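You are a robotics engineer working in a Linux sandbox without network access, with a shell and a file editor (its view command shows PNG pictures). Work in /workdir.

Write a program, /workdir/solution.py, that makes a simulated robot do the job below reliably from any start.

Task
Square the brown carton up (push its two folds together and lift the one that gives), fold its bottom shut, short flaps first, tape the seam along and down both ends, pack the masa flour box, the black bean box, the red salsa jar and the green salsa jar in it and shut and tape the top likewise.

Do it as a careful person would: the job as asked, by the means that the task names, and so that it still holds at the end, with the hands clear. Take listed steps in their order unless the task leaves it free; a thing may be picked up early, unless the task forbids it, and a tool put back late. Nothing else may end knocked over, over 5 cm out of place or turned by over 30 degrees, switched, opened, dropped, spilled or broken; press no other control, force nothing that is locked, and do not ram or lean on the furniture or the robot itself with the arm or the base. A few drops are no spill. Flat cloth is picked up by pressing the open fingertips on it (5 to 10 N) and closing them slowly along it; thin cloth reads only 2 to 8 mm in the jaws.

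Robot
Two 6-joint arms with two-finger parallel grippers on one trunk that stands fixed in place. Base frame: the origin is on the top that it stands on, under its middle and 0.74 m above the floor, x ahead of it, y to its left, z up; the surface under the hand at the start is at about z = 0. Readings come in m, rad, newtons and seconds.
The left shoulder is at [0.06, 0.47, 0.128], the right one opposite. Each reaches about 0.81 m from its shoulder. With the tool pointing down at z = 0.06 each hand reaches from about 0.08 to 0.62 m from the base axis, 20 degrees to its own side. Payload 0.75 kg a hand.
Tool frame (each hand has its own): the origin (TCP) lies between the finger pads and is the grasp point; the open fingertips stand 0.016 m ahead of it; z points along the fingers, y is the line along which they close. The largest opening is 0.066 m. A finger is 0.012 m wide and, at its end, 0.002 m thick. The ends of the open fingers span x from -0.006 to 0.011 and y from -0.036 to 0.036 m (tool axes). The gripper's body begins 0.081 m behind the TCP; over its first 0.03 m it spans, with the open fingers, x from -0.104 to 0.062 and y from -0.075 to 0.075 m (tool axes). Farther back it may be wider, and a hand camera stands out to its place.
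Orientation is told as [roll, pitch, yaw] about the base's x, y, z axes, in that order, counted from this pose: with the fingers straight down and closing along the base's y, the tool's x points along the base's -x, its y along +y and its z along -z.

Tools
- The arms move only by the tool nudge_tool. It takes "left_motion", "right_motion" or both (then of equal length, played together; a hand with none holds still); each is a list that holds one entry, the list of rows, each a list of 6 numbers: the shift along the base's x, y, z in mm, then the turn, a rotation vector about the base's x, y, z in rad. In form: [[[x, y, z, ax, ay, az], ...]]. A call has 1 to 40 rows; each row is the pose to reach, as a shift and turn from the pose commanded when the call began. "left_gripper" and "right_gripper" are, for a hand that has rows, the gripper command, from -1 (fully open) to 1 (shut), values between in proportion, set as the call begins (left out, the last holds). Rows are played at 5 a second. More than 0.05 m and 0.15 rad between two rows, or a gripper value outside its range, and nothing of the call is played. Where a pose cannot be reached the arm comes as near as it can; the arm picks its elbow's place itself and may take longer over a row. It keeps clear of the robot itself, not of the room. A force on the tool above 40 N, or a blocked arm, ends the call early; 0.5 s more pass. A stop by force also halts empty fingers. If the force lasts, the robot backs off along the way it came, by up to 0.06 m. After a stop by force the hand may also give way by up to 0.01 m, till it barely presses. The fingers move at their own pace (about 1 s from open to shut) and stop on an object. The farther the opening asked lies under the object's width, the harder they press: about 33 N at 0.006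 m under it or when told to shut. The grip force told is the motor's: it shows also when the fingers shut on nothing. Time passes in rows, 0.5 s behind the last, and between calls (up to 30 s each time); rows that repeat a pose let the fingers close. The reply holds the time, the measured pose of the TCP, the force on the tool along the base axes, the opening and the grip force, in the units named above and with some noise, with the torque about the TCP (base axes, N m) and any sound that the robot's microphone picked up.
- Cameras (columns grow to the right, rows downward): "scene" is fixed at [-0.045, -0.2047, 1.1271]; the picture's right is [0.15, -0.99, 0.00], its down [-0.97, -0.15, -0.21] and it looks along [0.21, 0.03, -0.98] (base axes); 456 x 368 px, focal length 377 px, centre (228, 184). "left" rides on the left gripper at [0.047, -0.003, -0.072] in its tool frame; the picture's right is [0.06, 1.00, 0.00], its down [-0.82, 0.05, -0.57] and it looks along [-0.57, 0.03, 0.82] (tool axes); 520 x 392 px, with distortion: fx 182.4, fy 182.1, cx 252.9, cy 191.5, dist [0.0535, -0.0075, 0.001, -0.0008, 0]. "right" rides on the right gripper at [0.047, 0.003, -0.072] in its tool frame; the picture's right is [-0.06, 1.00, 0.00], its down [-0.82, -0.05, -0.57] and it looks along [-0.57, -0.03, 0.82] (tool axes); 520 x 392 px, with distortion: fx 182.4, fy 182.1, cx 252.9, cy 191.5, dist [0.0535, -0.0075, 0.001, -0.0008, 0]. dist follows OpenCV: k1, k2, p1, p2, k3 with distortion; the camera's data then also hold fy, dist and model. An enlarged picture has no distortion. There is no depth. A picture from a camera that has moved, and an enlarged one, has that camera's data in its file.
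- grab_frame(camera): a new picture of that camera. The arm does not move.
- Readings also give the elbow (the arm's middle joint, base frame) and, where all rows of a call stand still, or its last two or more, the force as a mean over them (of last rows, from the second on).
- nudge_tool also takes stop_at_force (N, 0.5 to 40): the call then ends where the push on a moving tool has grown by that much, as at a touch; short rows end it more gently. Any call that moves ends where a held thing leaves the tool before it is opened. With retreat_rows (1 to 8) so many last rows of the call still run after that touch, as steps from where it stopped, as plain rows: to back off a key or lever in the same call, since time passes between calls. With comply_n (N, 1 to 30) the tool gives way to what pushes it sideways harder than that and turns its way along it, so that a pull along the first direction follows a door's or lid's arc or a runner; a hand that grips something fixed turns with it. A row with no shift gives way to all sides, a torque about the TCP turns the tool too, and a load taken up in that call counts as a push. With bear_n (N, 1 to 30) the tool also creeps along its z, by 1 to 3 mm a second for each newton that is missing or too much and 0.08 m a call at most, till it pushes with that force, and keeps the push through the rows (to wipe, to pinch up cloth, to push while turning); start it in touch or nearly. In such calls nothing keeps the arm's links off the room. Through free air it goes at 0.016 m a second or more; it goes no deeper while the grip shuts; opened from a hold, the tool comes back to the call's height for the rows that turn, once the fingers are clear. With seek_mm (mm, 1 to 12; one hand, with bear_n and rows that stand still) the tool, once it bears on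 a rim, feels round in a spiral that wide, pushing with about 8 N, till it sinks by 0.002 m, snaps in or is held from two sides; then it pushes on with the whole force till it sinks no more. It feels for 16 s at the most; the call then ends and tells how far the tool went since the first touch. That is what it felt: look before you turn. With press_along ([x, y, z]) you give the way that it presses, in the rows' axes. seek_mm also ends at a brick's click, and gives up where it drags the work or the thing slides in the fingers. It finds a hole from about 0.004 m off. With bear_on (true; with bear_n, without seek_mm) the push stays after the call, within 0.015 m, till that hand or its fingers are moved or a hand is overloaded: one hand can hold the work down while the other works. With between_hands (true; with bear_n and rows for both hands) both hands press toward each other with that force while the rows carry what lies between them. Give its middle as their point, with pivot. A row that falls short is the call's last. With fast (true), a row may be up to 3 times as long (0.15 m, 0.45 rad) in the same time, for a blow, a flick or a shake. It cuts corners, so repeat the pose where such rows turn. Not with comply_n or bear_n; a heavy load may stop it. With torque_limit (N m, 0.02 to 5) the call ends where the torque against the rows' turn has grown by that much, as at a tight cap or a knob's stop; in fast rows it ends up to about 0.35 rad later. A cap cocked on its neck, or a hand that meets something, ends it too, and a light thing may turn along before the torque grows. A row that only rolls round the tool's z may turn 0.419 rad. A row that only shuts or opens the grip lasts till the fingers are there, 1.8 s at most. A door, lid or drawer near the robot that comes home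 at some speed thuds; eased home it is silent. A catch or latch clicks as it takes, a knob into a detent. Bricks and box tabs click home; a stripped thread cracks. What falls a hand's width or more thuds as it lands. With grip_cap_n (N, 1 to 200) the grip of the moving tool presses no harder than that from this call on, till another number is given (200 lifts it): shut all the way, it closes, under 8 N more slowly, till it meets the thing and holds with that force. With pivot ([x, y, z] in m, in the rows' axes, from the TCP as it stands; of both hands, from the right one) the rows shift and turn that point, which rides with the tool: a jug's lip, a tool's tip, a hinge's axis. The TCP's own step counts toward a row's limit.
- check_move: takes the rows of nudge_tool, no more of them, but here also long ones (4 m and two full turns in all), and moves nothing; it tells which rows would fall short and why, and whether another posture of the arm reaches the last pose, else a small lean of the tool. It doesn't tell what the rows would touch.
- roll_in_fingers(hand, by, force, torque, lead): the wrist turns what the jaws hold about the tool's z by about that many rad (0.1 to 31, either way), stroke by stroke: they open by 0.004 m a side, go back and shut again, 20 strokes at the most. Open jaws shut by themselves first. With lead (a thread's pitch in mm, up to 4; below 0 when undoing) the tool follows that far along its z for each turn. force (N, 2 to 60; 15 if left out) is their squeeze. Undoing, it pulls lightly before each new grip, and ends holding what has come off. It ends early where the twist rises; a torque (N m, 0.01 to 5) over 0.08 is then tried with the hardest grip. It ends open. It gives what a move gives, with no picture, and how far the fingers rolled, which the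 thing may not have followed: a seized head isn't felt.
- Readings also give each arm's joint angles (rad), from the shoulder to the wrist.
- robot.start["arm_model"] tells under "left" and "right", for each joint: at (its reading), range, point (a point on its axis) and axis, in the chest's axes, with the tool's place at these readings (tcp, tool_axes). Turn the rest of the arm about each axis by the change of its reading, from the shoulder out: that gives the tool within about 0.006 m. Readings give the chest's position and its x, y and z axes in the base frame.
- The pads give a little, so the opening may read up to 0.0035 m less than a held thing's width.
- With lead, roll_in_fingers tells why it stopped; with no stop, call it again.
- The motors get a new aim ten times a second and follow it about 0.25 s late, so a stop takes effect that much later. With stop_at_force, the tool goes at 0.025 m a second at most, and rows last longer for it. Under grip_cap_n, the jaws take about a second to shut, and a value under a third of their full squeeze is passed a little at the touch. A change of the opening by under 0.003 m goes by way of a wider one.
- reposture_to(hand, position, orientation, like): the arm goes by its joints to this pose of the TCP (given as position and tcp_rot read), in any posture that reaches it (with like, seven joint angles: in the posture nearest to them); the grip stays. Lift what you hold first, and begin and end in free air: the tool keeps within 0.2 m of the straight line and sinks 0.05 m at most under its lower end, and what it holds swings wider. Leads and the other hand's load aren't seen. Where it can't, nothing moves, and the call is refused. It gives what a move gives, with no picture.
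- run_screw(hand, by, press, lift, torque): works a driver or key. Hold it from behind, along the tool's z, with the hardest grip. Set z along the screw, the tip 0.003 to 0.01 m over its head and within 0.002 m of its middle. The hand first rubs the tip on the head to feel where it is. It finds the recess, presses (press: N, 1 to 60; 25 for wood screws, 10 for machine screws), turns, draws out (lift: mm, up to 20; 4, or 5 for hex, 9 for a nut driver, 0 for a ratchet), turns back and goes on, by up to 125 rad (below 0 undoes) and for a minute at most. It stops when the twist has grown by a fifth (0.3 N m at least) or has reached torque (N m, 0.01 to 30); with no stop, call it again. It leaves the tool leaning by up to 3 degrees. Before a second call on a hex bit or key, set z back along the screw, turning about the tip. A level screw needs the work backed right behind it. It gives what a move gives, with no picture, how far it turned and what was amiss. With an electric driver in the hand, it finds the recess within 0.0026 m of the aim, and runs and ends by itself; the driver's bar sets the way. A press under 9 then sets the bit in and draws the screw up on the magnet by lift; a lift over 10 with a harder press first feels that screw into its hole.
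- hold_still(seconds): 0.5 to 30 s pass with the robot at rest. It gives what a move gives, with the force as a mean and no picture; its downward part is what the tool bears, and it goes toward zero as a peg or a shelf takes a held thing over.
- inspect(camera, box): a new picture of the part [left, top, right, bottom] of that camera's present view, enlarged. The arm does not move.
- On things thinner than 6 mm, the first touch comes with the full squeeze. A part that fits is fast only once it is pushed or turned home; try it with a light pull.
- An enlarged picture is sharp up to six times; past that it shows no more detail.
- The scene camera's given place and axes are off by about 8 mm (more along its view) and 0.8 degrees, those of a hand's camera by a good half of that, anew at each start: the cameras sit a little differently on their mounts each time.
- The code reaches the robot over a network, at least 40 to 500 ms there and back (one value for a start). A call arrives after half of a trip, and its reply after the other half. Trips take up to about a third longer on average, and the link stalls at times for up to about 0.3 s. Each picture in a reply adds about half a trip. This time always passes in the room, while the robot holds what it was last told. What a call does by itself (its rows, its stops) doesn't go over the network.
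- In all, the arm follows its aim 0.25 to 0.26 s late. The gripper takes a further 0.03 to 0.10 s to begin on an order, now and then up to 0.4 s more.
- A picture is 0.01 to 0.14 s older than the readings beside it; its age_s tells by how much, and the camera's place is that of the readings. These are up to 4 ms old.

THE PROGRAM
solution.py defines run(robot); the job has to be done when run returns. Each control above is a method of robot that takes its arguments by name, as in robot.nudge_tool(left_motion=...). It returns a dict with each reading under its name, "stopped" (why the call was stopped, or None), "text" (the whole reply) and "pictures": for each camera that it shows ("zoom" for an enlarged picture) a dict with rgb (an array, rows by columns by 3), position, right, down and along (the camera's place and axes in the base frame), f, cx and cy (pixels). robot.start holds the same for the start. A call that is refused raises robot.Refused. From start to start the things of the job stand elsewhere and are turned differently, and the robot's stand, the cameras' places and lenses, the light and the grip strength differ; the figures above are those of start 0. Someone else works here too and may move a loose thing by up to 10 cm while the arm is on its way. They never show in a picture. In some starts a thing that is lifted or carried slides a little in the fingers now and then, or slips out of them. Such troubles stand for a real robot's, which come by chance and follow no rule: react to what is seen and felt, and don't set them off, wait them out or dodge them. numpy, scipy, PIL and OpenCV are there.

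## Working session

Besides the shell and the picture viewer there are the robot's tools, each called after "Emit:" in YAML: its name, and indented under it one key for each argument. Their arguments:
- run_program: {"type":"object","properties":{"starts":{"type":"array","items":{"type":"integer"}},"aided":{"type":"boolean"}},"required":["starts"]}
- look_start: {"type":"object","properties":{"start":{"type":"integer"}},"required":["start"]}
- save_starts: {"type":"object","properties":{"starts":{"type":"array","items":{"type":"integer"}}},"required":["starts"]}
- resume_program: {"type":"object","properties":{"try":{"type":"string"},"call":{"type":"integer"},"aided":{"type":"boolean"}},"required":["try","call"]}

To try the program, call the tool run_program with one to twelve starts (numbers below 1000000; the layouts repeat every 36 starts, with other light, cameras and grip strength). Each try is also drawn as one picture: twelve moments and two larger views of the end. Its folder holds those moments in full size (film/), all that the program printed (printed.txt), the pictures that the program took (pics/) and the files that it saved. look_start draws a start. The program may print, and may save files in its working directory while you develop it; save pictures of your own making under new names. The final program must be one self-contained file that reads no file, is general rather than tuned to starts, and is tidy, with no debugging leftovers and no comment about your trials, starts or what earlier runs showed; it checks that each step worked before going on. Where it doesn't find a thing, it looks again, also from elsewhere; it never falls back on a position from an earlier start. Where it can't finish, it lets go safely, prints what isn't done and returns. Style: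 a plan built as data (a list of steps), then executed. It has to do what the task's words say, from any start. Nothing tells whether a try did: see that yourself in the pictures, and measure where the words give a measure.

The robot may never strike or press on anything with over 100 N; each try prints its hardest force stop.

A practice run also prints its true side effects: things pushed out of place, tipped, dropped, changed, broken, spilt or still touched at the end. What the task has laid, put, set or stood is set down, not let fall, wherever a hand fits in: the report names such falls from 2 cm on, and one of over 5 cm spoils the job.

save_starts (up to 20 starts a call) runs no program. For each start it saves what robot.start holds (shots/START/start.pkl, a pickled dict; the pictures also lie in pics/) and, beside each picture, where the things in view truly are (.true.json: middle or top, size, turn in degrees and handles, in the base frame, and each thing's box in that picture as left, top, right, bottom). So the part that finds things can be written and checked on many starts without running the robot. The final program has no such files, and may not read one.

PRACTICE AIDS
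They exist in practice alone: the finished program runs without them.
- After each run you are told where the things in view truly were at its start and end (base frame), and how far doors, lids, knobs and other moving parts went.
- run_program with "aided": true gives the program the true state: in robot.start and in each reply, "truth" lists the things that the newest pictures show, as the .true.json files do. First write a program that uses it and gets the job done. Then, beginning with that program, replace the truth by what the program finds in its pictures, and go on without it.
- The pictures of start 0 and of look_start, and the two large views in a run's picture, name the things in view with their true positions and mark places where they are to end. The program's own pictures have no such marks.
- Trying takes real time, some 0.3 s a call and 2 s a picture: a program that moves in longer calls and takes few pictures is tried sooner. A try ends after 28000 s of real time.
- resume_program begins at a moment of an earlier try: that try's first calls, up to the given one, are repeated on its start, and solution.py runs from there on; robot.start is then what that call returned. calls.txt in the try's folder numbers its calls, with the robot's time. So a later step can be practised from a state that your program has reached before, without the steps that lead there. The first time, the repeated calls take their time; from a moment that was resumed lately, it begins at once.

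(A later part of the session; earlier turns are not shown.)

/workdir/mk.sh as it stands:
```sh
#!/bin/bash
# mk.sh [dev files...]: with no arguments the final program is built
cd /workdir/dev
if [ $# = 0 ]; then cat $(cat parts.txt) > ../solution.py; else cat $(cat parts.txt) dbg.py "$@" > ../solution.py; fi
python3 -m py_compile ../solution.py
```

```bash
cd /workdir && cat dev/go.py && ./mk.sh go.py && wc -l solution.py && python -c "import ast;ast.parse(open('solution.py').read())" && ls
```

```text
def run(robot):
    dev_run(robot, attempts=3)
2163 solution.py
__pycache__
calh.py
dev
dry.py
ed.py
f2.py
fitarm.py
lg.sh
lib.py
mk.sh
mont.py
off.py
offcal.py
pics
pr.sh
runs
shots
solution.py
start0
tmp
truthlib.py
```

Emit:
run_program:
  starts: [9,2,3,4,5,7,8,10]
  aided: true

```text
start 9: the program ran to its end; ended at 1609 s after 719 calls; force stops 0; side effects: none; picture: runs/082_start9/film.png
truly, at the start (base frame, m): brown carton middle [0.085, -0.29, 0.002], turned -105.0 degrees; masa flour box middle [0.312, -0.094, 0.038], turned 106.0 degrees; brown carton inside top [0.042, -0.279, 0.079], turned -105.0 degrees; black bean box middle [0.226, -0.063, 0.033], turned 106.0 degrees; red salsa jar middle [0.272, 0.205, 0.036], turned -78.0 degrees; green salsa jar middle [0.127, 0.03, 0.036], turned -82.0 degrees; red tape gun middle [0.293, -0.318, 0.029], turned -87.0 degrees; brown carton back top flap middle [0.133, -0.458, 0.011], turned to 0.0 degrees (shut 90.0, open 0.0); carton leaflet middle [0.525, -0.193, 0.133], turned -99.0 degrees; brown carton front top flap middle [0.171, -0.313, 0.002], turned to 0.0 degrees (shut 90.0, open 0.0); brown carton left top flap middle [0.175, -0.283, 0.008], turned to 0.0 degrees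 (shut 90.0, open 0.0); brown carton back wall middle [0.047, -0.435, 0.011], turned to 178.0 degrees (shut 90.0, open 0.0)
truly, at the end (base frame, m): brown carton middle [0.209, 0.082, 0.052], turned 22.0 degrees; red salsa jar middle [0.29, -0.007, 0.043], turned 79.0 degrees; red tape gun middle [0.292, -0.323, 0.029], turned -87.0 degrees; brown carton front top flap middle [0.223, 0.046, 0.103], turned to 90.0 degrees (shut 90.0, open 0.0); brown carton right top flap middle [0.302, 0.036, 0.099], turned to 90.0 degrees (shut 90.0, open 0.0); carton leaflet middle [0.525, -0.193, 0.133], turned -99.0 degrees; brown carton back top flap middle [0.253, -0.025, 0.103], turned to 90.3 degrees (shut 90.0, open 0.0); brown carton left top flap middle [0.174, -0.015, 0.099], turned to 90.0 degrees (shut 90.0, open 0.0); brown carton back wall middle [0.267, -0.061, 0.052], turned to 90.2 degrees (shut 90.0, open 0.0); brown carton left wall middle [0.139, -0.03, 0.052], turned to 89.8 degrees (shut 90.0, open 0.0)
truly, parts that move: brown carton back top flap turns from 90 (shut) to 0 (open) degrees: 0 at the start, -79.5 to 90.3 on the way, 90.3 at the end; brown carton front top flap turns from 90 (shut) to 0 (open) degrees: 0 at the start, -85 to 90.5 on the way, 90 at the end; brown carton left top flap turns from 90 (shut) to 0 (open) degrees: 0 at the start, -38.5 to 104.4 on the way, 90 at the end; brown carton back wall turns from 90 (shut) to 0 (open) degrees: 178 at the start, 45 to 178 on the way, 90.2 at the end; brown carton left wall turns from 90 (shut) to 0 (open) degrees: 2 at the start, 2 to 135 on the way, 89.8 at the end; brown carton back bottom flap turns from 90 (shut) to 0 (open) degrees: 0 at the start, -0.4 to 90.8 on the way, 90 at the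 end; brown carton front bottom flap turns from 90 (shut) to 0 (open) degrees: 0 at the start, -0.4 to 90.3 on the way, 90 at the end; brown carton left bottom flap turns from 90 (shut) to 0 (open) degrees: 0 at the start, 0 to 104.2 on the way, 89.7 at the end
ok 719 1608.5

start 2: the program ran to its end; ended at 1497 s after 762 calls; force stops 1, the hardest at 40 N; side effects: none; picture: runs/082_start2/film.png
truly, at the start (base frame, m): masa flour box middle [0.356, -0.048, 0.038], turned 67.0 degrees; black bean box middle [0.381, -0.15, 0.033], turned -172.0 degrees; red salsa jar middle [0.148, 0.049, 0.036], turned -126.0 degrees; green salsa jar middle [0.227, -0.07, 0.036], turned -19.0 degrees; carton leaflet middle [0.531, -0.3, 0.133], turned -90.0 degrees; red tape gun middle [0.315, -0.444, 0.029], turned -86.0 degrees; brown carton back top flap middle [0.186, -0.395, 0.011], turned to 0.0 degrees (shut 90.0, open 0.0); brown carton front top flap middle [0.186, -0.245, 0.002], turned to 0.0 degrees (shut 90.0, open 0.0); brown carton left top flap middle [0.182, -0.215, 0.008], turned to 0.0 degrees (shut 90.0, open 0.0); brown carton back wall middle [0.097, -0.395, 0.011], turned to 178.0 degrees (shut 90.0, open 0.0); brown carton left wall middle [0.097, -0.215, 0.008], turned to 2.0 degrees (shut 90.0, open 0.0); brown carton back bottom flap middle [0.008, -0.395, 0.011], turned to 0.0 degrees (shut 90.0, open 0.0); brown carton left bottom flap middle [0.012, -0.215, 0.008], turned to 0.0 degrees (shut 90.0, open 0.0); brown carton front bottom flap middle [0.008, -0.245, 0.002], turned to 0.0 degrees (shut 90.0, open 0.0)
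truly, at the end (base frame, m): brown carton middle [0.204, 0.082, 0.052], turned 22.0 degrees; red tape gun middle [0.315, -0.444, 0.029], turned -87.0 degrees; brown carton front top flap middle [0.218, 0.047, 0.103], turned to 90.1 degrees (shut 90.0, open 0.0); carton leaflet middle [0.531, -0.3, 0.133], turned -90.0 degrees; brown carton back wall middle [0.264, -0.059, 0.052], turned to 91.1 degrees (shut 90.0, open 0.0); brown carton back top flap middle [0.25, -0.024, 0.103], turned to 90.3 degrees (shut 90.0, open 0.0); brown carton left top flap middle [0.17, -0.014, 0.099], turned to 90.0 degrees (shut 90.0, open 0.0); brown carton left wall middle [0.135, -0.028, 0.052], turned to 88.9 degrees (shut 90.0, open 0.0)
truly, parts that move: brown carton back top flap turns from 90 (shut) to 0 (open) degrees: 0 at the start, -82 to 90.3 on the way, 90.3 at the end; brown carton front top flap turns from 90 (shut) to 0 (open) degrees: 0 at the start, -83.9 to 91 on the way, 90.1 at the end; brown carton left top flap turns from 90 (shut) to 0 (open) degrees: 0 at the start, -41.7 to 104.4 on the way, 90 at the end; brown carton back wall turns from 90 (shut) to 0 (open) degrees: 178 at the start, 45 to 178 on the way, 91.1 at the end; brown carton left wall turns from 90 (shut) to 0 (open) degrees: 2 at the start, 2 to 135 on the way, 88.9 at the end; brown carton back bottom flap turns from 90 (shut) to 0 (open) degrees: 0 at the start, 0 to 91.1 on the way, 90 at the end; brown carton left bottom flap turns from 90 (shut) to 0 (open) degrees: 0 at the start, 0 to 112.9 on the way, 89.7 at the end; brown carton front bottom flap turns from 90 (shut) to 0 (open) degrees: 0 at the start, -6.8 to 90.3 on the way, 90 at the end
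Could not shut the bottom: the right flap is not shut.
Could not shut the top: the right flap is not shut.
Could not tape the other end of the top: a move ended early (stopped in row 7 (left hand): the force on the tool passed its limit at 40 N (the readings are from after the stop); the commanded pose is now the measured one).
ok 762 1496.5

start 3: the program ran to its end; ended at 1300 s after 688 calls; force stops 0; side effects: none; picture: runs/082_start3/film.png
truly, at the start (base frame, m): masa flour box middle [0.143, 0.043, 0.038], turned 114.0 degrees; brown carton inside top [0.004, -0.229, 0.079], turned -73.0 degrees; black bean box middle [0.375, -0.117, 0.033], turned 21.0 degrees; red salsa jar middle [0.267, -0.12, 0.036], turned 112.0 degrees; green salsa jar middle [0.283, 0.009, 0.036], turned 46.0 degrees; red tape gun middle [0.316, -0.372, 0.029], turned -87.0 degrees; brown carton back top flap middle [0.175, -0.333, 0.011], turned to 0.0 degrees (shut 90.0, open 0.0); brown carton back wall middle [0.09, -0.359, 0.011], turned to 178.0 degrees (shut 90.0, open 0.0); brown carton front top flap middle [0.132, -0.19, 0.002], turned to 0.0 degrees (shut 90.0, open 0.0); carton leaflet middle [0.553, -0.331, 0.133], turned -83.0 degrees; brown carton back bottom flap middle [0.005, -0.385, 0.011], turned to 0.0 degrees (shut 90.0, open 0.0); brown carton left top flap middle [0.119, -0.162, 0.008], turned to 0.0 degrees (shut 90.0, open 0.0); brown carton left wall middle [0.038, -0.187, 0.008], turned to 2.0 degrees (shut 90.0, open 0.0); brown carton front bottom flap middle [-0.038, -0.241, 0.002], turned to 0.0 degrees (shut 90.0, open 0.0)
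truly, at the end (base frame, m): red tape gun middle [0.318, -0.373, 0.029], turned -87.0 degrees; brown carton front top flap middle [0.219, 0.048, 0.103], turned to 90.1 degrees (shut 90.0, open 0.0); carton leaflet middle [0.553, -0.331, 0.133], turned -83.0 degrees; brown carton back top flap middle [0.251, -0.022, 0.103], turned to 90.3 degrees (shut 90.0, open 0.0); brown carton left top flap middle [0.172, -0.015, 0.099], turned to 90.0 degrees (shut 90.0, open 0.0); brown carton back wall middle [0.266, -0.057, 0.052], turned to 90.2 degrees (shut 90.0, open 0.0); brown carton left wall middle [0.137, -0.03, 0.052], turned to 89.8 degrees (shut 90.0, open 0.0)
truly, parts that move: brown carton back top flap turns from 90 (shut) to 0 (open) degrees: 0 at the start, -81 to 90.3 on the way, 90.3 at the end; brown carton back wall turns from 90 (shut) to 0 (open) degrees: 178 at the start, 45 to 178 on the way, 90.2 at the end; brown carton front top flap turns from 90 (shut) to 0 (open) degrees: 0 at the start, -81 to 90.5 on the way, 90.1 at the end; brown carton back bottom flap turns from 90 (shut) to 0 (open) degrees: 0 at the start, -0.1 to 90.9 on the way, 90 at the end; brown carton left top flap turns from 90 (shut) to 0 (open) degrees: 0 at the start, -38.9 to 104.3 on the way, 90 at the end; brown carton left wall turns from 90 (shut) to 0 (open) degrees: 2 at the start, 2 to 135 on the way, 89.8 at the end; brown carton front bottom flap turns from 90 (shut) to 0 (open) degrees: 0 at the start, -1.1 to 90.3 on the way, 90 at the end; brown carton left bottom flap turns from 90 (shut) to 0 (open) degrees: 0 at the start, 0 to 106 on the way, 89.7 at the end
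Could not pack the green salsa jar: the green salsa jar is not between the fingers.
ok 688 1299.7

start 4: the program ran to its end; ended at 1357 s after 710 calls; force stops 0; side effects: none; picture: runs/082_start4/film.png
truly, at the start (base frame, m): masa flour box middle [0.286, -0.074, 0.038], turned 124.0 degrees; brown carton inside top [0.052, -0.245, 0.079], turned -90.0 degrees; black bean box middle [0.337, -0.205, 0.033], turned -3.0 degrees; red salsa jar middle [0.184, 0.087, 0.036], turned 50.0 degrees; green salsa jar middle [0.148, -0.031, 0.036], turned -75.0 degrees; red tape gun middle [0.315, -0.444, 0.029], turned -86.0 degrees; brown carton back top flap middle [0.186, -0.395, 0.011], turned to 0.0 degrees (shut 90.0, open 0.0); carton leaflet middle [0.531, -0.3, 0.133], turned -90.0 degrees; brown carton front top flap middle [0.186, -0.245, 0.002], turned to 0.0 degrees (shut 90.0, open 0.0); brown carton back wall middle [0.097, -0.395, 0.011], turned to 178.0 degrees (shut 90.0, open 0.0); brown carton left top flap middle [0.182, -0.215, 0.008], turned to 0.0 degrees (shut 90.0, open 0.0); brown carton left wall middle [0.097, -0.215, 0.008], turned to 2.0 degrees (shut 90.0, open 0.0); brown carton back bottom flap middle [0.008, -0.395, 0.011], turned to 0.0 degrees (shut 90.0, open 0.0); brown carton front bottom flap middle [0.008, -0.245, 0.002], turned to 0.0 degrees (shut 90.0, open 0.0); brown carton left bottom flap middle [0.012, -0.215, 0.008], turned to 0.0 degrees (shut 90.0, open 0.0)
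truly, at the end (base frame, m): brown carton middle [0.213, 0.083, 0.052], turned 22.0 degrees; red tape gun middle [0.315, -0.446, 0.029], turned -86.0 degrees; brown carton front top flap middle [0.228, 0.048, 0.103], turned to 90.1 degrees (shut 90.0, open 0.0); brown carton right top flap middle [0.306, 0.038, 0.099], turned to 90.0 degrees (shut 90.0, open 0.0); carton leaflet middle [0.531, -0.3, 0.133], turned -90.0 degrees; brown carton back top flap middle [0.258, -0.023, 0.103], turned to 90.3 degrees (shut 90.0, open 0.0); brown carton left top flap middle [0.179, -0.014, 0.099], turned to 90.0 degrees (shut 90.0, open 0.0); brown carton back wall middle [0.273, -0.058, 0.052], turned to 90.4 degrees (shut 90.0, open 0.0); brown carton left wall middle [0.144, -0.029, 0.052], turned to 89.6 degrees (shut 90.0, open 0.0)
truly, parts that move: brown carton back top flap turns from 90 (shut) to 0 (open) degrees: 0 at the start, -80.9 to 90.3 on the way, 90.3 at the end; brown carton front top flap turns from 90 (shut) to 0 (open) degrees: 0 at the start, -83 to 91.1 on the way, 90.1 at the end; brown carton back wall turns from 90 (shut) to 0 (open) degrees: 178 at the start, 45 to 178 on the way, 90.4 at the end; brown carton left top flap turns from 90 (shut) to 0 (open) degrees: 0 at the start, -38.1 to 104.4 on the way, 90 at the end; brown carton left wall turns from 90 (shut) to 0 (open) degrees: 2 at the start, 2 to 135 on the way, 89.6 at the end; brown carton back bottom flap turns from 90 (shut) to 0 (open) degrees: 0 at the start, -0.9 to 91.5 on the way, 90 at the end; brown carton front bottom flap turns from 90 (shut) to 0 (open) degrees: 0 at the start, -6.8 to 90.3 on the way, 90 at the end; brown carton left bottom flap turns from 90 (shut)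 to 0 (open) degrees: 0 at the start, 0 to 110.2 on the way, 89.7 at the end
Could not shut the bottom: the right flap is not shut.
Could not shut the top: the right flap is not shut.
ok 710 1356.9

start 5: the program ran to its end; ended at 1413 s after 675 calls; force stops 0; side effects: none; picture: runs/082_start5/film.png
truly, at the start (base frame, m): masa flour box middle [0.368, -0.031, 0.038], turned 176.0 degrees; brown carton inside top [0.029, -0.248, 0.079], turned -75.0 degrees; black bean box middle [0.268, -0.114, 0.033], turned -87.0 degrees; red salsa jar middle [0.17, -0.062, 0.036], turned 157.0 degrees; green salsa jar middle [0.231, 0.181, 0.036], turned 60.0 degrees; red tape gun middle [0.312, -0.425, 0.029], turned -90.0 degrees; brown carton back top flap middle [0.196, -0.359, 0.011], turned to 0.0 degrees (shut 90.0, open 0.0); brown carton back wall middle [0.11, -0.381, 0.011], turned to 178.0 degrees (shut 90.0, open 0.0); carton leaflet middle [0.574, -0.317, 0.133], turned -108.0 degrees; brown carton front top flap middle [0.158, -0.214, 0.002], turned to 0.0 degrees (shut 90.0, open 0.0); brown carton back bottom flap middle [0.025, -0.404, 0.011], turned to 0.0 degrees (shut 90.0, open 0.0); brown carton left top flap middle [0.147, -0.186, 0.008], turned to 0.0 degrees (shut 90.0, open 0.0); brown carton left wall middle [0.065, -0.207, 0.008], turned to 2.0 degrees (shut 90.0, open 0.0); brown carton front bottom flap middle [-0.014, -0.259, 0.002], turned to 0.0 degrees (shut 90.0, open 0.0)
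truly, at the end (base frame, m): brown carton middle [0.208, 0.084, 0.052], turned 22.0 degrees; red tape gun middle [0.314, -0.435, 0.029], turned -90.0 degrees; brown carton front top flap middle [0.222, 0.049, 0.103], turned to 90.1 degrees (shut 90.0, open 0.0); brown carton right top flap middle [0.301, 0.039, 0.099], turned to 90.0 degrees (shut 90.0, open 0.0); carton leaflet middle [0.574, -0.317, 0.133], turned -108.0 degrees; brown carton back top flap middle [0.252, -0.023, 0.103], turned to 90.3 degrees (shut 90.0, open 0.0); brown carton left top flap middle [0.173, -0.012, 0.099], turned to 90.0 degrees (shut 90.0, open 0.0); brown carton back wall middle [0.266, -0.058, 0.052], turned to 90.4 degrees (shut 90.0, open 0.0); brown carton left wall middle [0.138, -0.027, 0.052], turned to 89.6 degrees (shut 90.0, open 0.0)
truly, parts that move: brown carton back top flap turns from 90 (shut) to 0 (open) degrees: 0 at the start, -80.7 to 90.3 on the way, 90.3 at the end; brown carton back wall turns from 90 (shut) to 0 (open) degrees: 178 at the start, 45 to 178 on the way, 90.4 at the end; brown carton front top flap turns from 90 (shut) to 0 (open) degrees: 0 at the start, -83.8 to 91.1 on the way, 90.1 at the end; brown carton back bottom flap turns from 90 (shut) to 0 (open) degrees: 0 at the start, -0.5 to 91.5 on the way, 90 at the end; brown carton left top flap turns from 90 (shut) to 0 (open) degrees: 0 at the start, -37.9 to 102.5 on the way, 90 at the end; brown carton left wall turns from 90 (shut) to 0 (open) degrees: 2 at the start, 2 to 135 on the way, 89.6 at the end; brown carton front bottom flap turns from 90 (shut) to 0 (open) degrees: 0 at the start, -6.8 to 90.3 on the way, 90 at the end; brown carton left bottom flap turns from 90 (shut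) to 0 (open) degrees: 0 at the start, 0 to 116.2 on the way, 89.7 at the end
Could not shut the bottom: the right flap is not shut.
ok 675 1412.7

start 7: the program ran to its end; ended at 1632 s after 770 calls; force stops 0; side effects: none; picture: runs/082_start7/film.png
truly, at the start (base frame, m): masa flour box middle [0.375, -0.082, 0.038], turned -3.0 degrees; brown carton inside top [0.052, -0.245, 0.079], turned -90.0 degrees; black bean box middle [0.379, -0.235, 0.033], turned 15.0 degrees; red salsa jar middle [0.129, -0.061, 0.036], turned 149.0 degrees; green salsa jar middle [0.202, 0.059, 0.036], turned 43.0 degrees; red tape gun middle [0.315, -0.443, 0.029], turned -86.0 degrees; carton leaflet middle [0.531, -0.3, 0.133], turned -90.0 degrees; brown carton back top flap middle [0.186, -0.395, 0.011], turned to 0.0 degrees (shut 90.0, open 0.0); brown carton back wall middle [0.097, -0.395, 0.011], turned to 178.0 degrees (shut 90.0, open 0.0); brown carton front top flap middle [0.186, -0.245, 0.002], turned to 0.0 degrees (shut 90.0, open 0.0)
truly, at the end (base frame, m): red tape gun middle [0.314, -0.451, 0.029], turned -84.0 degrees; brown carton front top flap middle [0.217, 0.044, 0.103], turned to 90.1 degrees (shut 90.0, open 0.0); carton leaflet middle [0.531, -0.3, 0.133], turned -90.0 degrees; brown carton back wall middle [0.264, -0.062, 0.052], turned to 91.8 degrees (shut 90.0, open 0.0); brown carton back top flap middle [0.25, -0.026, 0.103], turned to 90.3 degrees (shut 90.0, open 0.0); brown carton left top flap middle [0.169, -0.016, 0.099], turned to 90.0 degrees (shut 90.0, open 0.0); brown carton left wall middle [0.134, -0.031, 0.052], turned to 88.2 degrees (shut 90.0, open 0.0)
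truly, parts that move: brown carton back top flap turns from 90 (shut) to 0 (open) degrees: 0 at the start, -82.1 to 90.3 on the way, 90.3 at the end; brown carton back wall turns from 90 (shut) to 0 (open) degrees: 178 at the start, 45 to 178 on the way, 91.8 at the end; brown carton front top flap turns from 90 (shut) to 0 (open) degrees: 0 at the start, -85 to 90.8 on the way, 90.1 at the end; brown carton left top flap turns from 90 (shut) to 0 (open) degrees: 0 at the start, -40.4 to 104.3 on the way, 90 at the end; brown carton back bottom flap turns from 90 (shut) to 0 (open) degrees: 0 at the start, -0.1 to 90.9 on the way, 90 at the end; brown carton left wall turns from 90 (shut) to 0 (open) degrees: 2 at the start, 2 to 135 on the way, 88.2 at the end; brown carton front bottom flap turns from 90 (shut) to 0 (open) degrees: 0 at the start, -6.6 to 90.3 on the way, 90 at the end; brown carton left bottom flap turns from 90 (shut) to 0 (open) degrees: 0 at the start, 0 to 115.7 on the way, 89.7 at the end
Could not shut the bottom: the right flap is not shut.
ok 770 1631.5

start 8: the program ran to its end; ended at 1419 s after 768 calls; force stops 0; side effects: none; picture: runs/082_start8/film.png
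truly, at the start (base frame, m): masa flour box middle [0.27, -0.059, 0.038], turned 112.0 degrees; brown carton inside top [0.06, -0.249, 0.079], turned -81.0 degrees; black bean box middle [0.366, -0.194, 0.033], turned -143.0 degrees; red salsa jar middle [0.309, 0.135, 0.036], turned -109.0 degrees; green salsa jar middle [0.165, -0.07, 0.036], turned 145.0 degrees; red tape gun middle [0.341, -0.451, 0.029], turned -85.0 degrees; brown carton back top flap middle [0.215, -0.376, 0.011], turned to 0.0 degrees (shut 90.0, open 0.0); brown carton back wall middle [0.127, -0.39, 0.011], turned to 178.0 degrees (shut 90.0, open 0.0); brown carton front top flap middle [0.192, -0.228, 0.002], turned to 0.0 degrees (shut 90.0, open 0.0); carton leaflet middle [0.572, -0.201, 0.133], turned -85.0 degrees; brown carton left top flap middle [0.183, -0.199, 0.008], turned to 0.0 degrees (shut 90.0, open 0.0); brown carton back bottom flap middle [0.039, -0.404, 0.011], turned to 0.0 degrees (shut 90.0, open 0.0); brown carton left wall middle [0.099, -0.212, 0.008], turned to 2.0 degrees (shut 90.0, open 0.0)
truly, at the end (base frame, m): red salsa jar middle [0.287, -0.007, 0.043], turned 64.0 degrees; red tape gun middle [0.34, -0.459, 0.029], turned -85.0 degrees; brown carton front top flap middle [0.219, 0.048, 0.103], turned to 90.1 degrees (shut 90.0, open 0.0); brown carton right top flap middle [0.298, 0.039, 0.099], turned to 90.0 degrees (shut 90.0, open 0.0); brown carton back wall middle [0.264, -0.059, 0.052], turned to 90.1 degrees (shut 90.0, open 0.0); brown carton back top flap middle [0.249, -0.023, 0.103], turned to 90.3 degrees (shut 90.0, open 0.0); brown carton left top flap middle [0.171, -0.014, 0.099], turned to 90.0 degrees (shut 90.0, open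 0.0); carton leaflet middle [0.572, -0.201, 0.133], turned -85.0 degrees; brown carton left wall middle [0.136, -0.029, 0.052], turned to 89.9 degrees (shut 90.0, open 0.0)
truly, parts that move: brown carton back top flap turns from 90 (shut) to 0 (open) degrees: 0 at the start, -81.1 to 90.3 on the way, 90.3 at the end; brown carton back wall turns from 90 (shut) to 0 (open) degrees: 178 at the start, 45 to 178 on the way, 90.1 at the end; brown carton front top flap turns from 90 (shut) to 0 (open) degrees: 0 at the start, -82.2 to 91.1 on the way, 90.1 at the end; brown carton left top flap turns from 90 (shut) to 0 (open) degrees: 0 at the start, -41.4 to 104.3 on the way, 90 at the end; brown carton back bottom flap turns from 90 (shut) to 0 (open) degrees: 0 at the start, -0.4 to 90.6 on the way, 90 at the end; brown carton left wall turns from 90 (shut) to 0 (open) degrees: 2 at the start, 2 to 135 on the way, 89.9 at the end; brown carton front bottom flap turns from 90 (shut) to 0 (open) degrees: 0 at the start, -2.9 to 90.3 on the way, 90 at the end; brown carton left bottom flap turns from 90 (shut) to 0 (open) degrees: 0 at the start, 0 to 98.8 on the way, 89.7 at the end
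Could not clear the table: a move ended early (stopped in row 7 (right hand): the held thing left the tool; the commanded pose is now the measured one).
Could not pack the black bean box: a move ended early (stopped in row 5 (left hand): the held thing left the tool; the commanded pose is now the measured one).
Could not pack the green salsa jar: a move ended early (stopped in row 5 (left hand): the held thing left the tool; the commanded pose is now the measured one).
Could not shut the top: the right flap is not shut.
ok 768 1418.8

start 10: the program ran to its end; ended at 1513 s after 804 calls; force stops 0; side effects: none; picture: runs/082_start10/film.png
truly, at the start (base frame, m): masa flour box middle [0.359, -0.151, 0.038], turned 12.0 degrees; brown carton inside top [0.011, -0.241, 0.079], turned -64.0 degrees; black bean box middle [0.305, -0.298, 0.033], turned 138.0 degrees; red salsa jar middle [0.23, -0.07, 0.036], turned -20.0 degrees; green salsa jar middle [0.317, 0.051, 0.036], turned -78.0 degrees; red tape gun middle [0.325, -0.51, 0.029], turned -91.0 degrees; brown carton back top flap middle [0.197, -0.317, 0.011], turned to 0.0 degrees (shut 90.0, open 0.0); carton leaflet middle [0.56, -0.367, 0.133], turned -92.0 degrees; brown carton back wall middle [0.117, -0.356, 0.011], turned to 178.0 degrees (shut 90.0, open 0.0); brown carton back bottom flap middle [0.037, -0.395, 0.011], turned to 0.0 degrees (shut 90.0, open 0.0); brown carton front top flap middle [0.131, -0.182, 0.002], turned to 0.0 degrees (shut 90.0, open 0.0); brown carton left top flap middle [0.114, -0.157, 0.008], turned to 0.0 degrees (shut 90.0, open 0.0)
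truly, at the end (base frame, m): brown carton middle [0.2, 0.082, 0.052], turned 22.0 degrees; red tape gun middle [0.323, -0.511, 0.029], turned -91.0 degrees; brown carton front top flap middle [0.214, 0.046, 0.103], turned to 90.1 degrees (shut 90.0, open 0.0); brown carton right top flap middle [0.293, 0.037, 0.099], turned to 90.0 degrees (shut 90.0, open 0.0); carton leaflet middle [0.56, -0.367, 0.133], turned -92.0 degrees; brown carton back wall middle [0.258, -0.06, 0.052], turned to 90.2 degrees (shut 90.0, open 0.0); brown carton back top flap middle [0.244, -0.025, 0.103], turned to 90.3 degrees (shut 90.0, open 0.0); brown carton left top flap middle [0.166, -0.015, 0.099], turned to 90.0 degrees (shut 90.0, open 0.0); brown carton left wall middle [0.13, -0.03, 0.052], turned to 89.8 degrees (shut 90.0, open 0.0)
truly, parts that move: brown carton back top flap turns from 90 (shut) to 0 (open) degrees: 0 at the start, -79 to 90.3 on the way, 90.3 at the end; brown carton back wall turns from 90 (shut) to 0 (open) degrees: 178 at the start, 45 to 178 on the way, 90.2 at the end; brown carton back bottom flap turns from 90 (shut) to 0 (open) degrees: 0 at the start, 0 to 90.9 on the way, 90 at the end; brown carton front top flap turns from 90 (shut) to 0 (open) degrees: 0 at the start, -82.2 to 90.7 on the way, 90.1 at the end; brown carton left top flap turns from 90 (shut) to 0 (open) degrees: 0 at the start, -40.1 to 104.4 on the way, 90 at the end; brown carton left wall turns from 90 (shut) to 0 (open) degrees: 2 at the start, 2 to 135 on the way, 89.8 at the end; brown carton front bottom flap turns from 90 (shut) to 0 (open) degrees: 0 at the start, 0 to 90.3 on the way, 90 at the end; brown carton left bottom flap turns from 90 (shut) to 0 (open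) degrees: 0 at the start, 0 to 104.7 on the way, 89.7 at the end
Could not clear the table: a move ended early (stopped in row 8 (left hand): the held thing left the tool; the commanded pose is now the measured one).
ok 804 1513.2
```

View /workdir/runs/082_start9/film.png

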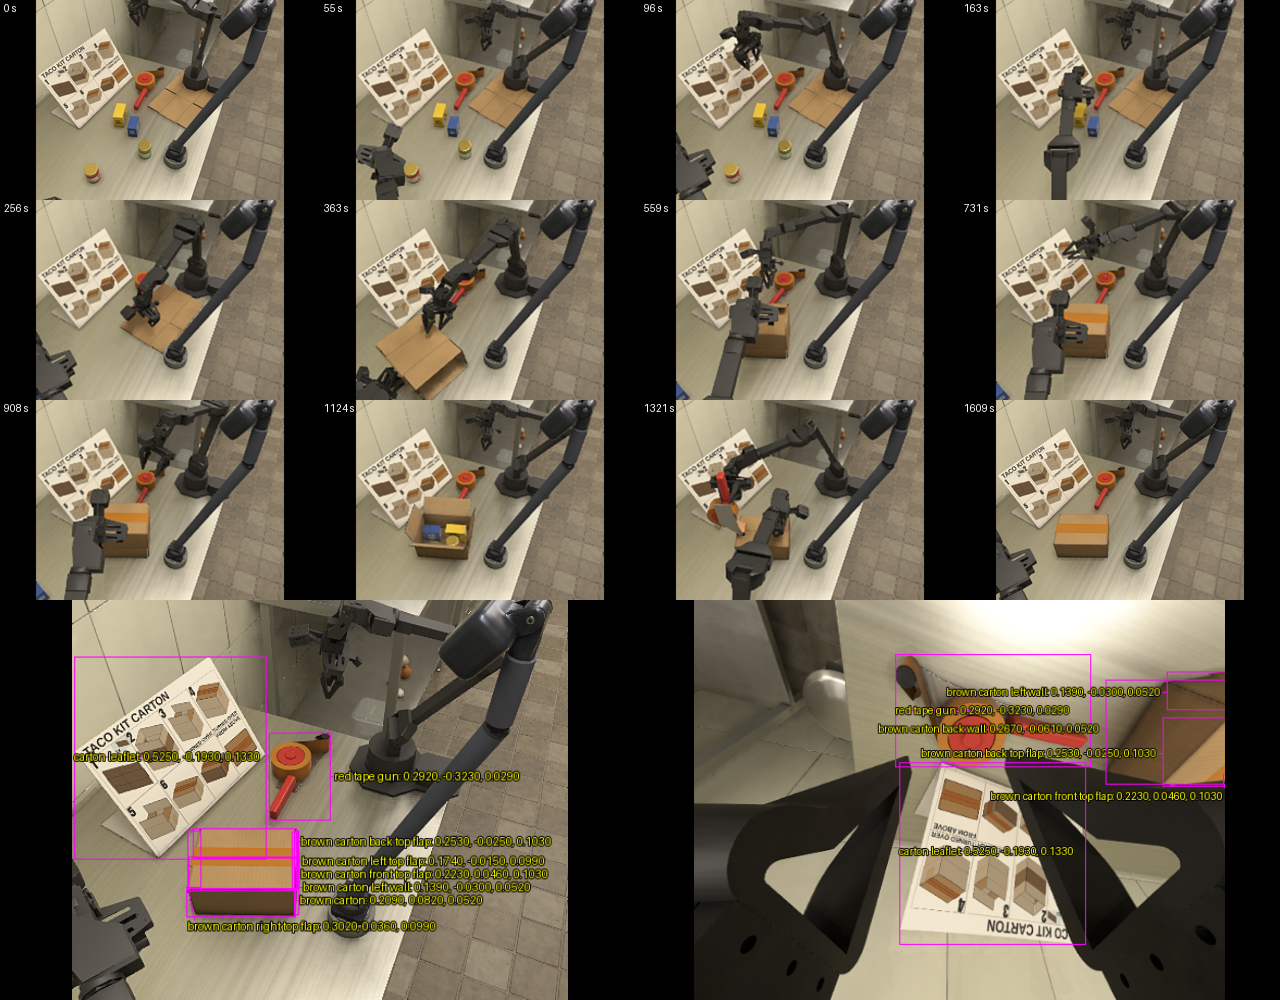

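```bash
cd /workdir && cat dev/steps2.py
```

```text
def turn_over(job):
    """Holds the carton by its long walls and turns it onto its taped bottom."""
    C = job.carton
    s = C[:3, 1]

    def held(level, roll, dip, half=0.076, force=8):
        turns = [rot(s, rad(roll + lead)) @ aim(d, Z) @ ry(rad(-dip)) for d, lead in ((-s, 25), (s, 0))]
        return clamp(job, vec(*C[:2, 3], level) - 0.012 * rot(s, rad(roll))[:, 2], s, half, turns, force)

    way = [held(ON_FLAPS, 0, 15, 0.11, 0), held(ON_FLAPS, 0, 15), *[held(0.185, roll, 0) for roll in range(0, 181, 30)],
           held(0.085, 180, -15), held(ON_BOTTOM - 0.003, 180, -15), held(ON_BOTTOM, 180, -15, 0.1, 0)]
    job.travel_both(way)
    job.settle(job.left, job.right)
    job.move_both(way[1], speed=0.04)
    job.move_both(*way[2:-2], speed=0.1)
    job.move_both(*way[-2:], speed=0.05)
    job.note_carton(flat(ground(C), ON_BOTTOM), (0, 0, 0, 0))


def spread(job, names):
    """Bends two facing flaps outward, so that they leave room for the hand."""
    C = job.carton
    back, tilts, end = (Y, (15, 22), -90) if 'left' in names else (-X, (0, 15), -52)

    def pushed(angle, up=0.0):
        return [C @ tips(on_flap(name, angle, 0.058, -0.006) + up * Z, aim(rot(np.cross(FLAPS[name][0], Z), rad(tilt)) @ -Z, back))
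                for name, tilt in zip(names, tilts)]

    way = [pushed(20, 0.04)] + [pushed(angle) for angle in np.linspace(20, end, 8)]
    job.travel_both(way)
    job.settle(job.left, job.right)
    job.move_both(*way[1:], speed=0.06)
    job.move_both(*way[-2:2:-1], way[0])
    job.note_carton(C, [0.4 * end if name in names else angle for name, angle in job.flaps.items()])


def open_wide(job):
    """Bends all four top flaps outward."""
    for names, least in ((('left', 'right'), -25), (('far', 'near'), -6)):
        if max(job.flaps[name] for name in names) > least:
            job.rest()
            spread(job, names)
    job.see_carton()
    if max(job.flaps['left'], job.flaps['right']) > -25:
        raise Trouble('the long flaps do not stay open')


# ---- Shutting ----

def fold_short_flaps(job):
    """Folds a short flap in with a finger of each hand; the left hand then holds both down."""
    left, right, C = job.left, job.right, job.carton

    def far(angle, up=0.0):
        radius, y = np.interp(angle, (15, 55), (0.06, 0.069)), np.interp(angle, (15, 42), (0.01, 0.027))
        return C @ finger(on_flap('far', angle, radius, 0.001) + (0, y, up - 0.001), slant(-Y, np.interp(angle, (15, 70), (76, 90))), X)

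    def near(angle, up=0.0):
        radius, spin = np.interp(angle, (-10, 40), (0.058, 0.035)), np.interp(angle, (-40, 10), (-22, 0))
        return C @ finger(on_flap('near', angle, radius, 0.001) + (0, -0.038, up - 0.001), slant(heading(rad(90 + spin)), 90), X)

    if min(job.flaps['far'], job.flaps['near']) < 70:
        angles = [(-42, -45), (-25, -27), (-10, -10), (15, 10), (42, 35)]
        angles = [a for a in angles if a[0] > min(job.flaps['far'], job.flaps['near']) - 36] or angles[-1:]
        way = [(far(angles[0][0], 0.04), near(angles[0][1] - 5, 0.05))] + [(far(a), near(b)) for a, b in angles]
        # The first stroke breaks the creases; in the second, easier one the fingers slide to their places.
        way += [(far(55), near(55)), (far(70), near(75, -0.002)), (far(82), near(96, -0.006)), (far(90, -0.014), near(96, -0.008))] * 2
        job.travel_both(way)
        job.settle(left, right)
        job.move_both(way[1], speed=0.05)
        if max(arm.T[2, 3] - T[2, 3] for arm, T in zip((left, right), way[1])) > 0.008:
            raise Trouble('a finger came down on a short flap')
        job.move_both(*way[2:], speed=0.05)
        job.move(right, *[shift(near(90, up), -back * C[:3, 0]) for up, back in ((0.006, 0.008), (0.012, 0.03), (0.06, 0.045))])
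    elif job.flaps['left'] < 12:
        job.travel(left, far(90, 0.1), far(90), gap=OPEN)
        job.settle(left)
    else:
        return
    job.move(left, far(90, -0.03), speed=0.05)
    if left.T[2, 3] > far(90, 0.005)[2, 3]:
        raise Trouble('the short flaps are not shut')
    job.note_carton(C, (90, 90, job.flaps['right'], job.flaps['left']))
    job.pressed = True


def fold_long_flaps(job):
    """Folds the right flap over the short ones; the right hand then straddles that edge while the left flap is folded."""
    left, right, C = job.left, job.right, job.carton
    if min(job.flaps['right'], job.flaps['left']) > 35:
        return

    def pushed(name, angle, radius, dip, x):
        return C @ tips(on_flap(name, angle, radius, 0.004) + (x, 0, -0.001), slant(FLAPS[name][0], dip))

    def sweep(name):
        return np.linspace(max(job.flaps[name] - 28, -72), 100, 14)

    def astride(spin, tilt, up=0.0):
        d = rz(rad(-spin)) @ -X
        R = rot(np.cross(d, Z), rad(tilt)) @ rz(rad(-spin)) @ slant(Y, 90)
        return C @ finger(vec(-0.024, -0.024, TOP + up), R, d)

    def held_down(poses, force):
        return [right.pressing(T, -force * Z) for T in poses]

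    way = [pushed('right', angle, np.interp(angle, (45, 90), (0.062, 0.051)), 18, 0.01) for angle in sweep('right')]
    upright = [pushed('right', 90, 0.051, dip, 0.01) for dip in (18, 42, 66, 90)]
    upright += [astride(spin, tilt) for spin, tilt in ((10, -4), (40, -4), (75, -4), (90, 5), (90, 36))]
    job.travel(right, shift(way[0], -0.02 * C[:3, 1]), *way, *upright, gap=OPEN)
    job.move(right, *way, *held_down(upright[:1], 10), speed=0.06)
    if right.T[2, 3] - upright[0][2, 3] > 0.015:
        raise Trouble('the right flap is not shut')
    job.note_carton(C, (90, 90, 90, job.flaps['left']))
    if job.pressed:
        job.move(left, shift(left.aimed, 0.06 * Z), shift(left.aimed, 0.125 * Z + 0.03 * C[:3, 1]))
        job.pressed = False
    way = [pushed('left', angle, 0.062, 61, -0.02) for angle in sweep('left')]
    beside = shift(way[0], 0.02 * C[:3, 1])
    job.travel(left, shift(beside, 0.06 * Z + 0.05 * C[:3, 1]), beside, *way, gap=OPEN)
    job.move(right, *held_down(upright, 8), *held_down(upright[-1:], 13), speed=0.08, spin=0.5)
    job.move(left, shift(beside, 0.05 * Z), beside, speed=0.1)
    job.move(left, *way, speed=0.06)
    job.move(left, *way[:-8:-2], shift(way[-7], 0.04 * Z + 0.04 * C[:3, 1]))
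    job.move(right, *[shift(astride(90, 36, up), -out * C[:3, 1]) for up, out in ((0.015, 0.003), (0.045, 0.02), (0.075, 0.06))], speed=0.08)
    job.note_carton(C, (87, 87, 48, 48))


def hold_seam(job):
    """Presses the long flaps shut with the left hand, and looks that they are."""
    if job.pressed:
        return
    bring_to_spot(job, 1.25)
    if min(job.flaps['near'], job.flaps['far']) < 65 or min(job.flaps.values()) < 25:
        raise Trouble('a flap stands open')
    press_seam(job, -0.055)
    job.see_carton([job.right])
    if min(job.flaps.values()) < 70 or abs(at(inv(job.carton), job.left.T[:3, 3])[1]) > 0.018:
        raise Trouble('the long flaps are not shut')


def press_seam(job, x):
    """Presses the two left fingertips on the long flaps, one on each side of the seam."""
    arm, C = job.left, job.carton
    R = aim(rot(Y, rad(-7)) @ -Z, X) if x < 0 else aim(-Z, -X)
    aside = FLAP / 2 * (np.sin(rad(job.flaps['right'])) - np.sin(rad(job.flaps['left'])))
    way = [C @ tips(vec(x, y, TOP + up), rot(X, rad(-tilt)) @ R) for y, up, tilt in ((aside, 0.07, 16), (aside, 0.045, 9), (0, -0.001, 0))]
    job.travel(arm, *way, gap=OPEN)
    job.settle(arm)
    job.move(arm, way[1], arm.pressing(way[2], -16 * Z), speed=0.06)
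    if abs(arm.T[2, 3] - way[2][2, 3]) > 0.01:
        raise Trouble('the long flaps are not shut')
    job.note_carton(C, (90, 90, 90, 90))
    job.pressed = True


def leave_seam(job):
    arm, start = job.left, job.left.T
    job.move(arm, shift(start, 0.01 * Z), speed=0.05)
    job.move(arm, *[shift(start, job.carton[:3, :3] @ by) for by in ((0, 0.01, 0.04), (0.018, 0.07, 0.055), (0.03, 0.18, 0.08))])
    job.pressed = False


# ---- Taping ----

# Where the roller lands, in the carton's frame; the way that the card faces there; how the handle leans.
SEAM = [(vec(x, 0, 0.066), Z, np.interp(x, (-0.1, 0.02, 0.1), (30, -5, 5))) for x in 0.09625 - 0.0175 * np.arange(12)]
WALL = [(vec(-0.123, 0, z), -X, lean) for z, lean in ((0.04, 95), (0.023, 93), (0.005, 90))]


def gun_at(job, p, lean):
    """The tool pose that has the roller at p, and the handle leaning toward the near end by some degrees."""
    # At the near wall the wrist is near the end of its travel, the more so when the gun has swung between the fingers.
    yaw = np.interp(lean, (35, 60), (0, np.clip(job.gun_grip[0, 2] + 0.09, 0, 0.26)))
    R = rz(yaw) @ ry(rad(-lean)) @ np.column_stack([-Z, X, -Y])
    return job.carton @ pose(p + (-0.02 * yaw, 0.005, 0), R) @ shift(job.gun_grip, -job.felt * X)


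def gun_way(job, G):
    """Tool poses that tip the lying gun up over its roller's edge and bring it, hanging, beside the carton."""
    edge = pose(at(G, (0.012, 0, -0.029)))
    way = [shift(edge, up * Z) @ pose(0, rot(G[:3, 1], rad(angle))) @ inv(edge) @ G @ job.gun_grip
           for angle, up in ((0, 0), (15, 0.002), (30, 0.002), (45, 0.003), (60, 0.01))]
    beside = gun_at(job, vec(0.02, -0.15, 0.15 - job.carton[2, 3]), 0)
    return way + [shift(blend(way[-1], beside, 0.25), 0.015 * Z), beside]


def locate_gun(job):
    """Looks at the lying gun from above its handle."""
    arm = job.right
    job.gun_grip, job.gun_seen, job.felt = GUN_GRIP, np.zeros(5), 0.0
    for _ in range(4):
        G = job.places['gun']
        job.travel(arm, shift(G @ GUN_GRIP, 0.08 * Z), *gun_way(job, G), gap=0.05)
        if not job.see_gun():
            job.search('the tape gun', G[:3, 3], job.find_gun, [arm])
        elif apart(job.places['gun'] @ GUN_GRIP, G @ GUN_GRIP)[0] < 0.012:
            break
    else:
        raise Trouble('the tape gun is not where it was')
    # A gun that somebody has moved belongs where it now lies; a short way may also be the flat carton's doing.
    if gun_is_out(job) and not job.gun_dropped:
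        job.gun_home = blend(job.gun_home, job.places['gun'], 1 if gun_is_out(job, 2) else 0.5)


def gun_is_out(job, slack=1):
    distance, angle = apart(job.places['gun'] @ pose(GUN_MIDDLE), job.gun_home @ pose(GUN_MIDDLE))
    return distance > 0.03 * slack or angle > rad(20) * slack


def raise_gun(job):
    """Grips the gun's handle and raises it."""
    arm, G = job.right, job.places['gun']
    way = gun_way(job, G)
    job.move(arm, shift(way[0], 0.04 * Z))
    job.settle(arm)
    job.move(arm, way[0], speed=0.08)
    job.grip(arm, 0)
    check_gun(job)
    job.see_gun_grip()
    job.forget('gun', 'handle')
    arm.holds, arm.burden = 'gun', vec(-0.06, 0, 0, 0.3)
    job.move(arm, *way[1:5], speed=0.1)
    arm.burden = vec(-0.06, 0, 0, 0.45)
    job.move(arm, *way[5:])


def check_gun(job):
    if not 0.017 < job.right.gap < 0.03:
        raise Trouble('the tape gun is not between the fingers')


def dab(job, p, normal, lean):
    """Presses the roller down on one place until tape is heard to come off the roll; False if it never is."""
    arm, along = job.right, np.cross(normal, Y)
    for force, aside, ahead in ((7, 0, 0), (9, 0, 0.004), (10, -0.007, -0.004), (10, 0.007, 0)):
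        spot, roller, facing = p + aside * Y + ahead * along, inv(job.gun_grip)[:3, 3], job.carton[:3, :3] @ normal
        touch = gun_at(job, spot, lean)
        on = arm.pressing(touch, -force * facing, roller)
        job.move(arm, shift(touch, 0.007 * facing), on, on, speed=0.06, spin=0.4)
        # Where the roller is held up tells how much longer the gun is than it looks.
        heard, early = job.heard, (at(arm.T, roller) - at(touch, roller)) @ facing + 0.002
        job.felt = np.clip(job.felt + early, -0.012, 0.018)
        job.move(arm, gun_at(job, spot + 0.007 * normal, lean), speed=0.06)
        check_gun(job)
        if 'rip' in heard + job.heard:
            return True
        job.see_gun_grip()
    return False


def lay(job, landings):
    """Sticks the tape down on a row of places, of which one may be missed."""
    misses = 0
    for landing in landings:
        misses += not dab(job, *landing)
        if misses > 1:
            raise Trouble('the tape does not stick')


def guide(job, *stops, speed=0.06):
    """Takes the roller through places (x, z, lean) over the seam, or (x, z, lean, y) beside it."""
    job.see_gun_grip()
    job.move(job.right, *[gun_at(job, vec(x, sum(y), z), lean) for x, z, lean, *y in stops], speed=speed, spin=0.5)


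def tape_seam(job):
    """Lays a strip along the seam; the left hand makes way and then holds the carton behind the gun."""
    guide(job, (0.06, 0.085, 0, -0.13), (0.096, 0.085, 5, -0.03), speed=0.1)
    guide(job, (0.096, 0.08, 5))
    lay(job, SEAM[:5])
    leave_seam(job)
    job.see_gun_grip()
    lay(job, SEAM[5:])
    press_seam(job, 0.06)


def overlap(job):
    """Starts a second strip on the end of the first."""
    guide(job, (-0.08, 0.085, 25, -0.13), (-0.08, 0.082, 25), speed=0.1)
    job.see_gun_grip()
    lay(job, SEAM[-2:])


def tape_near_end(job):
    """Takes the strip down the near wall, tears it off, and looks that it holds."""
    guide(job, (-0.1, 0.075, 35), (-0.129, 0.073, 60), (-0.131, 0.045, 95))
    lay(job, WALL)
    guide(job, (-0.135, 0.005, 75), (-0.145, 0.003, 30), (-0.16, 0.003, 15), (-0.16, 0.05, 15, -0.12))
    if 'snap' not in job.heard:
        raise Trouble('the tape was not heard to part')
    guide(job, (-0.1, 0.06, 10, -0.15), speed=0.1)
    leave_seam(job)
    job.see_carton([job.left])
    if min(job.flaps.values()) < 70:
        raise Trouble('the tape does not hold the flaps')


def swap_ends(job):
    """Counts the far end as the near one, so that the carton has half a turn to go to its spot."""
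    job.note_carton(job.carton @ pose(0, rz(np.pi)), job.flaps.values())


def put_gun_back(job):
    """Lays the gun down where it belongs."""
    arm = job.right
    if not arm.holds:
        locate_gun(job)
        if not gun_is_out(job):
            return
        raise_gun(job)
    job.travel(arm, *gun_way(job, job.gun_home)[:3:-1])
    job.see_gun_grip()
    way = gun_way(job, shift(job.gun_home, 0.001 * Z))
    job.move(arm, *way[:3:-1])
    arm.burden = vec(-0.06, 0, 0, 0.3)
    job.move(arm, *way[3::-1], speed=0.08)
    release(job, arm, 0.05)
    job.note_gun(job.gun_home)
    job.move(arm, shift(way[0], 0.08 * Z))
    job.gun_dropped = not job.see_gun() or gun_is_out(job)
    if job.gun_dropped:
        raise Trouble('the tape gun does not lie in its place')
```

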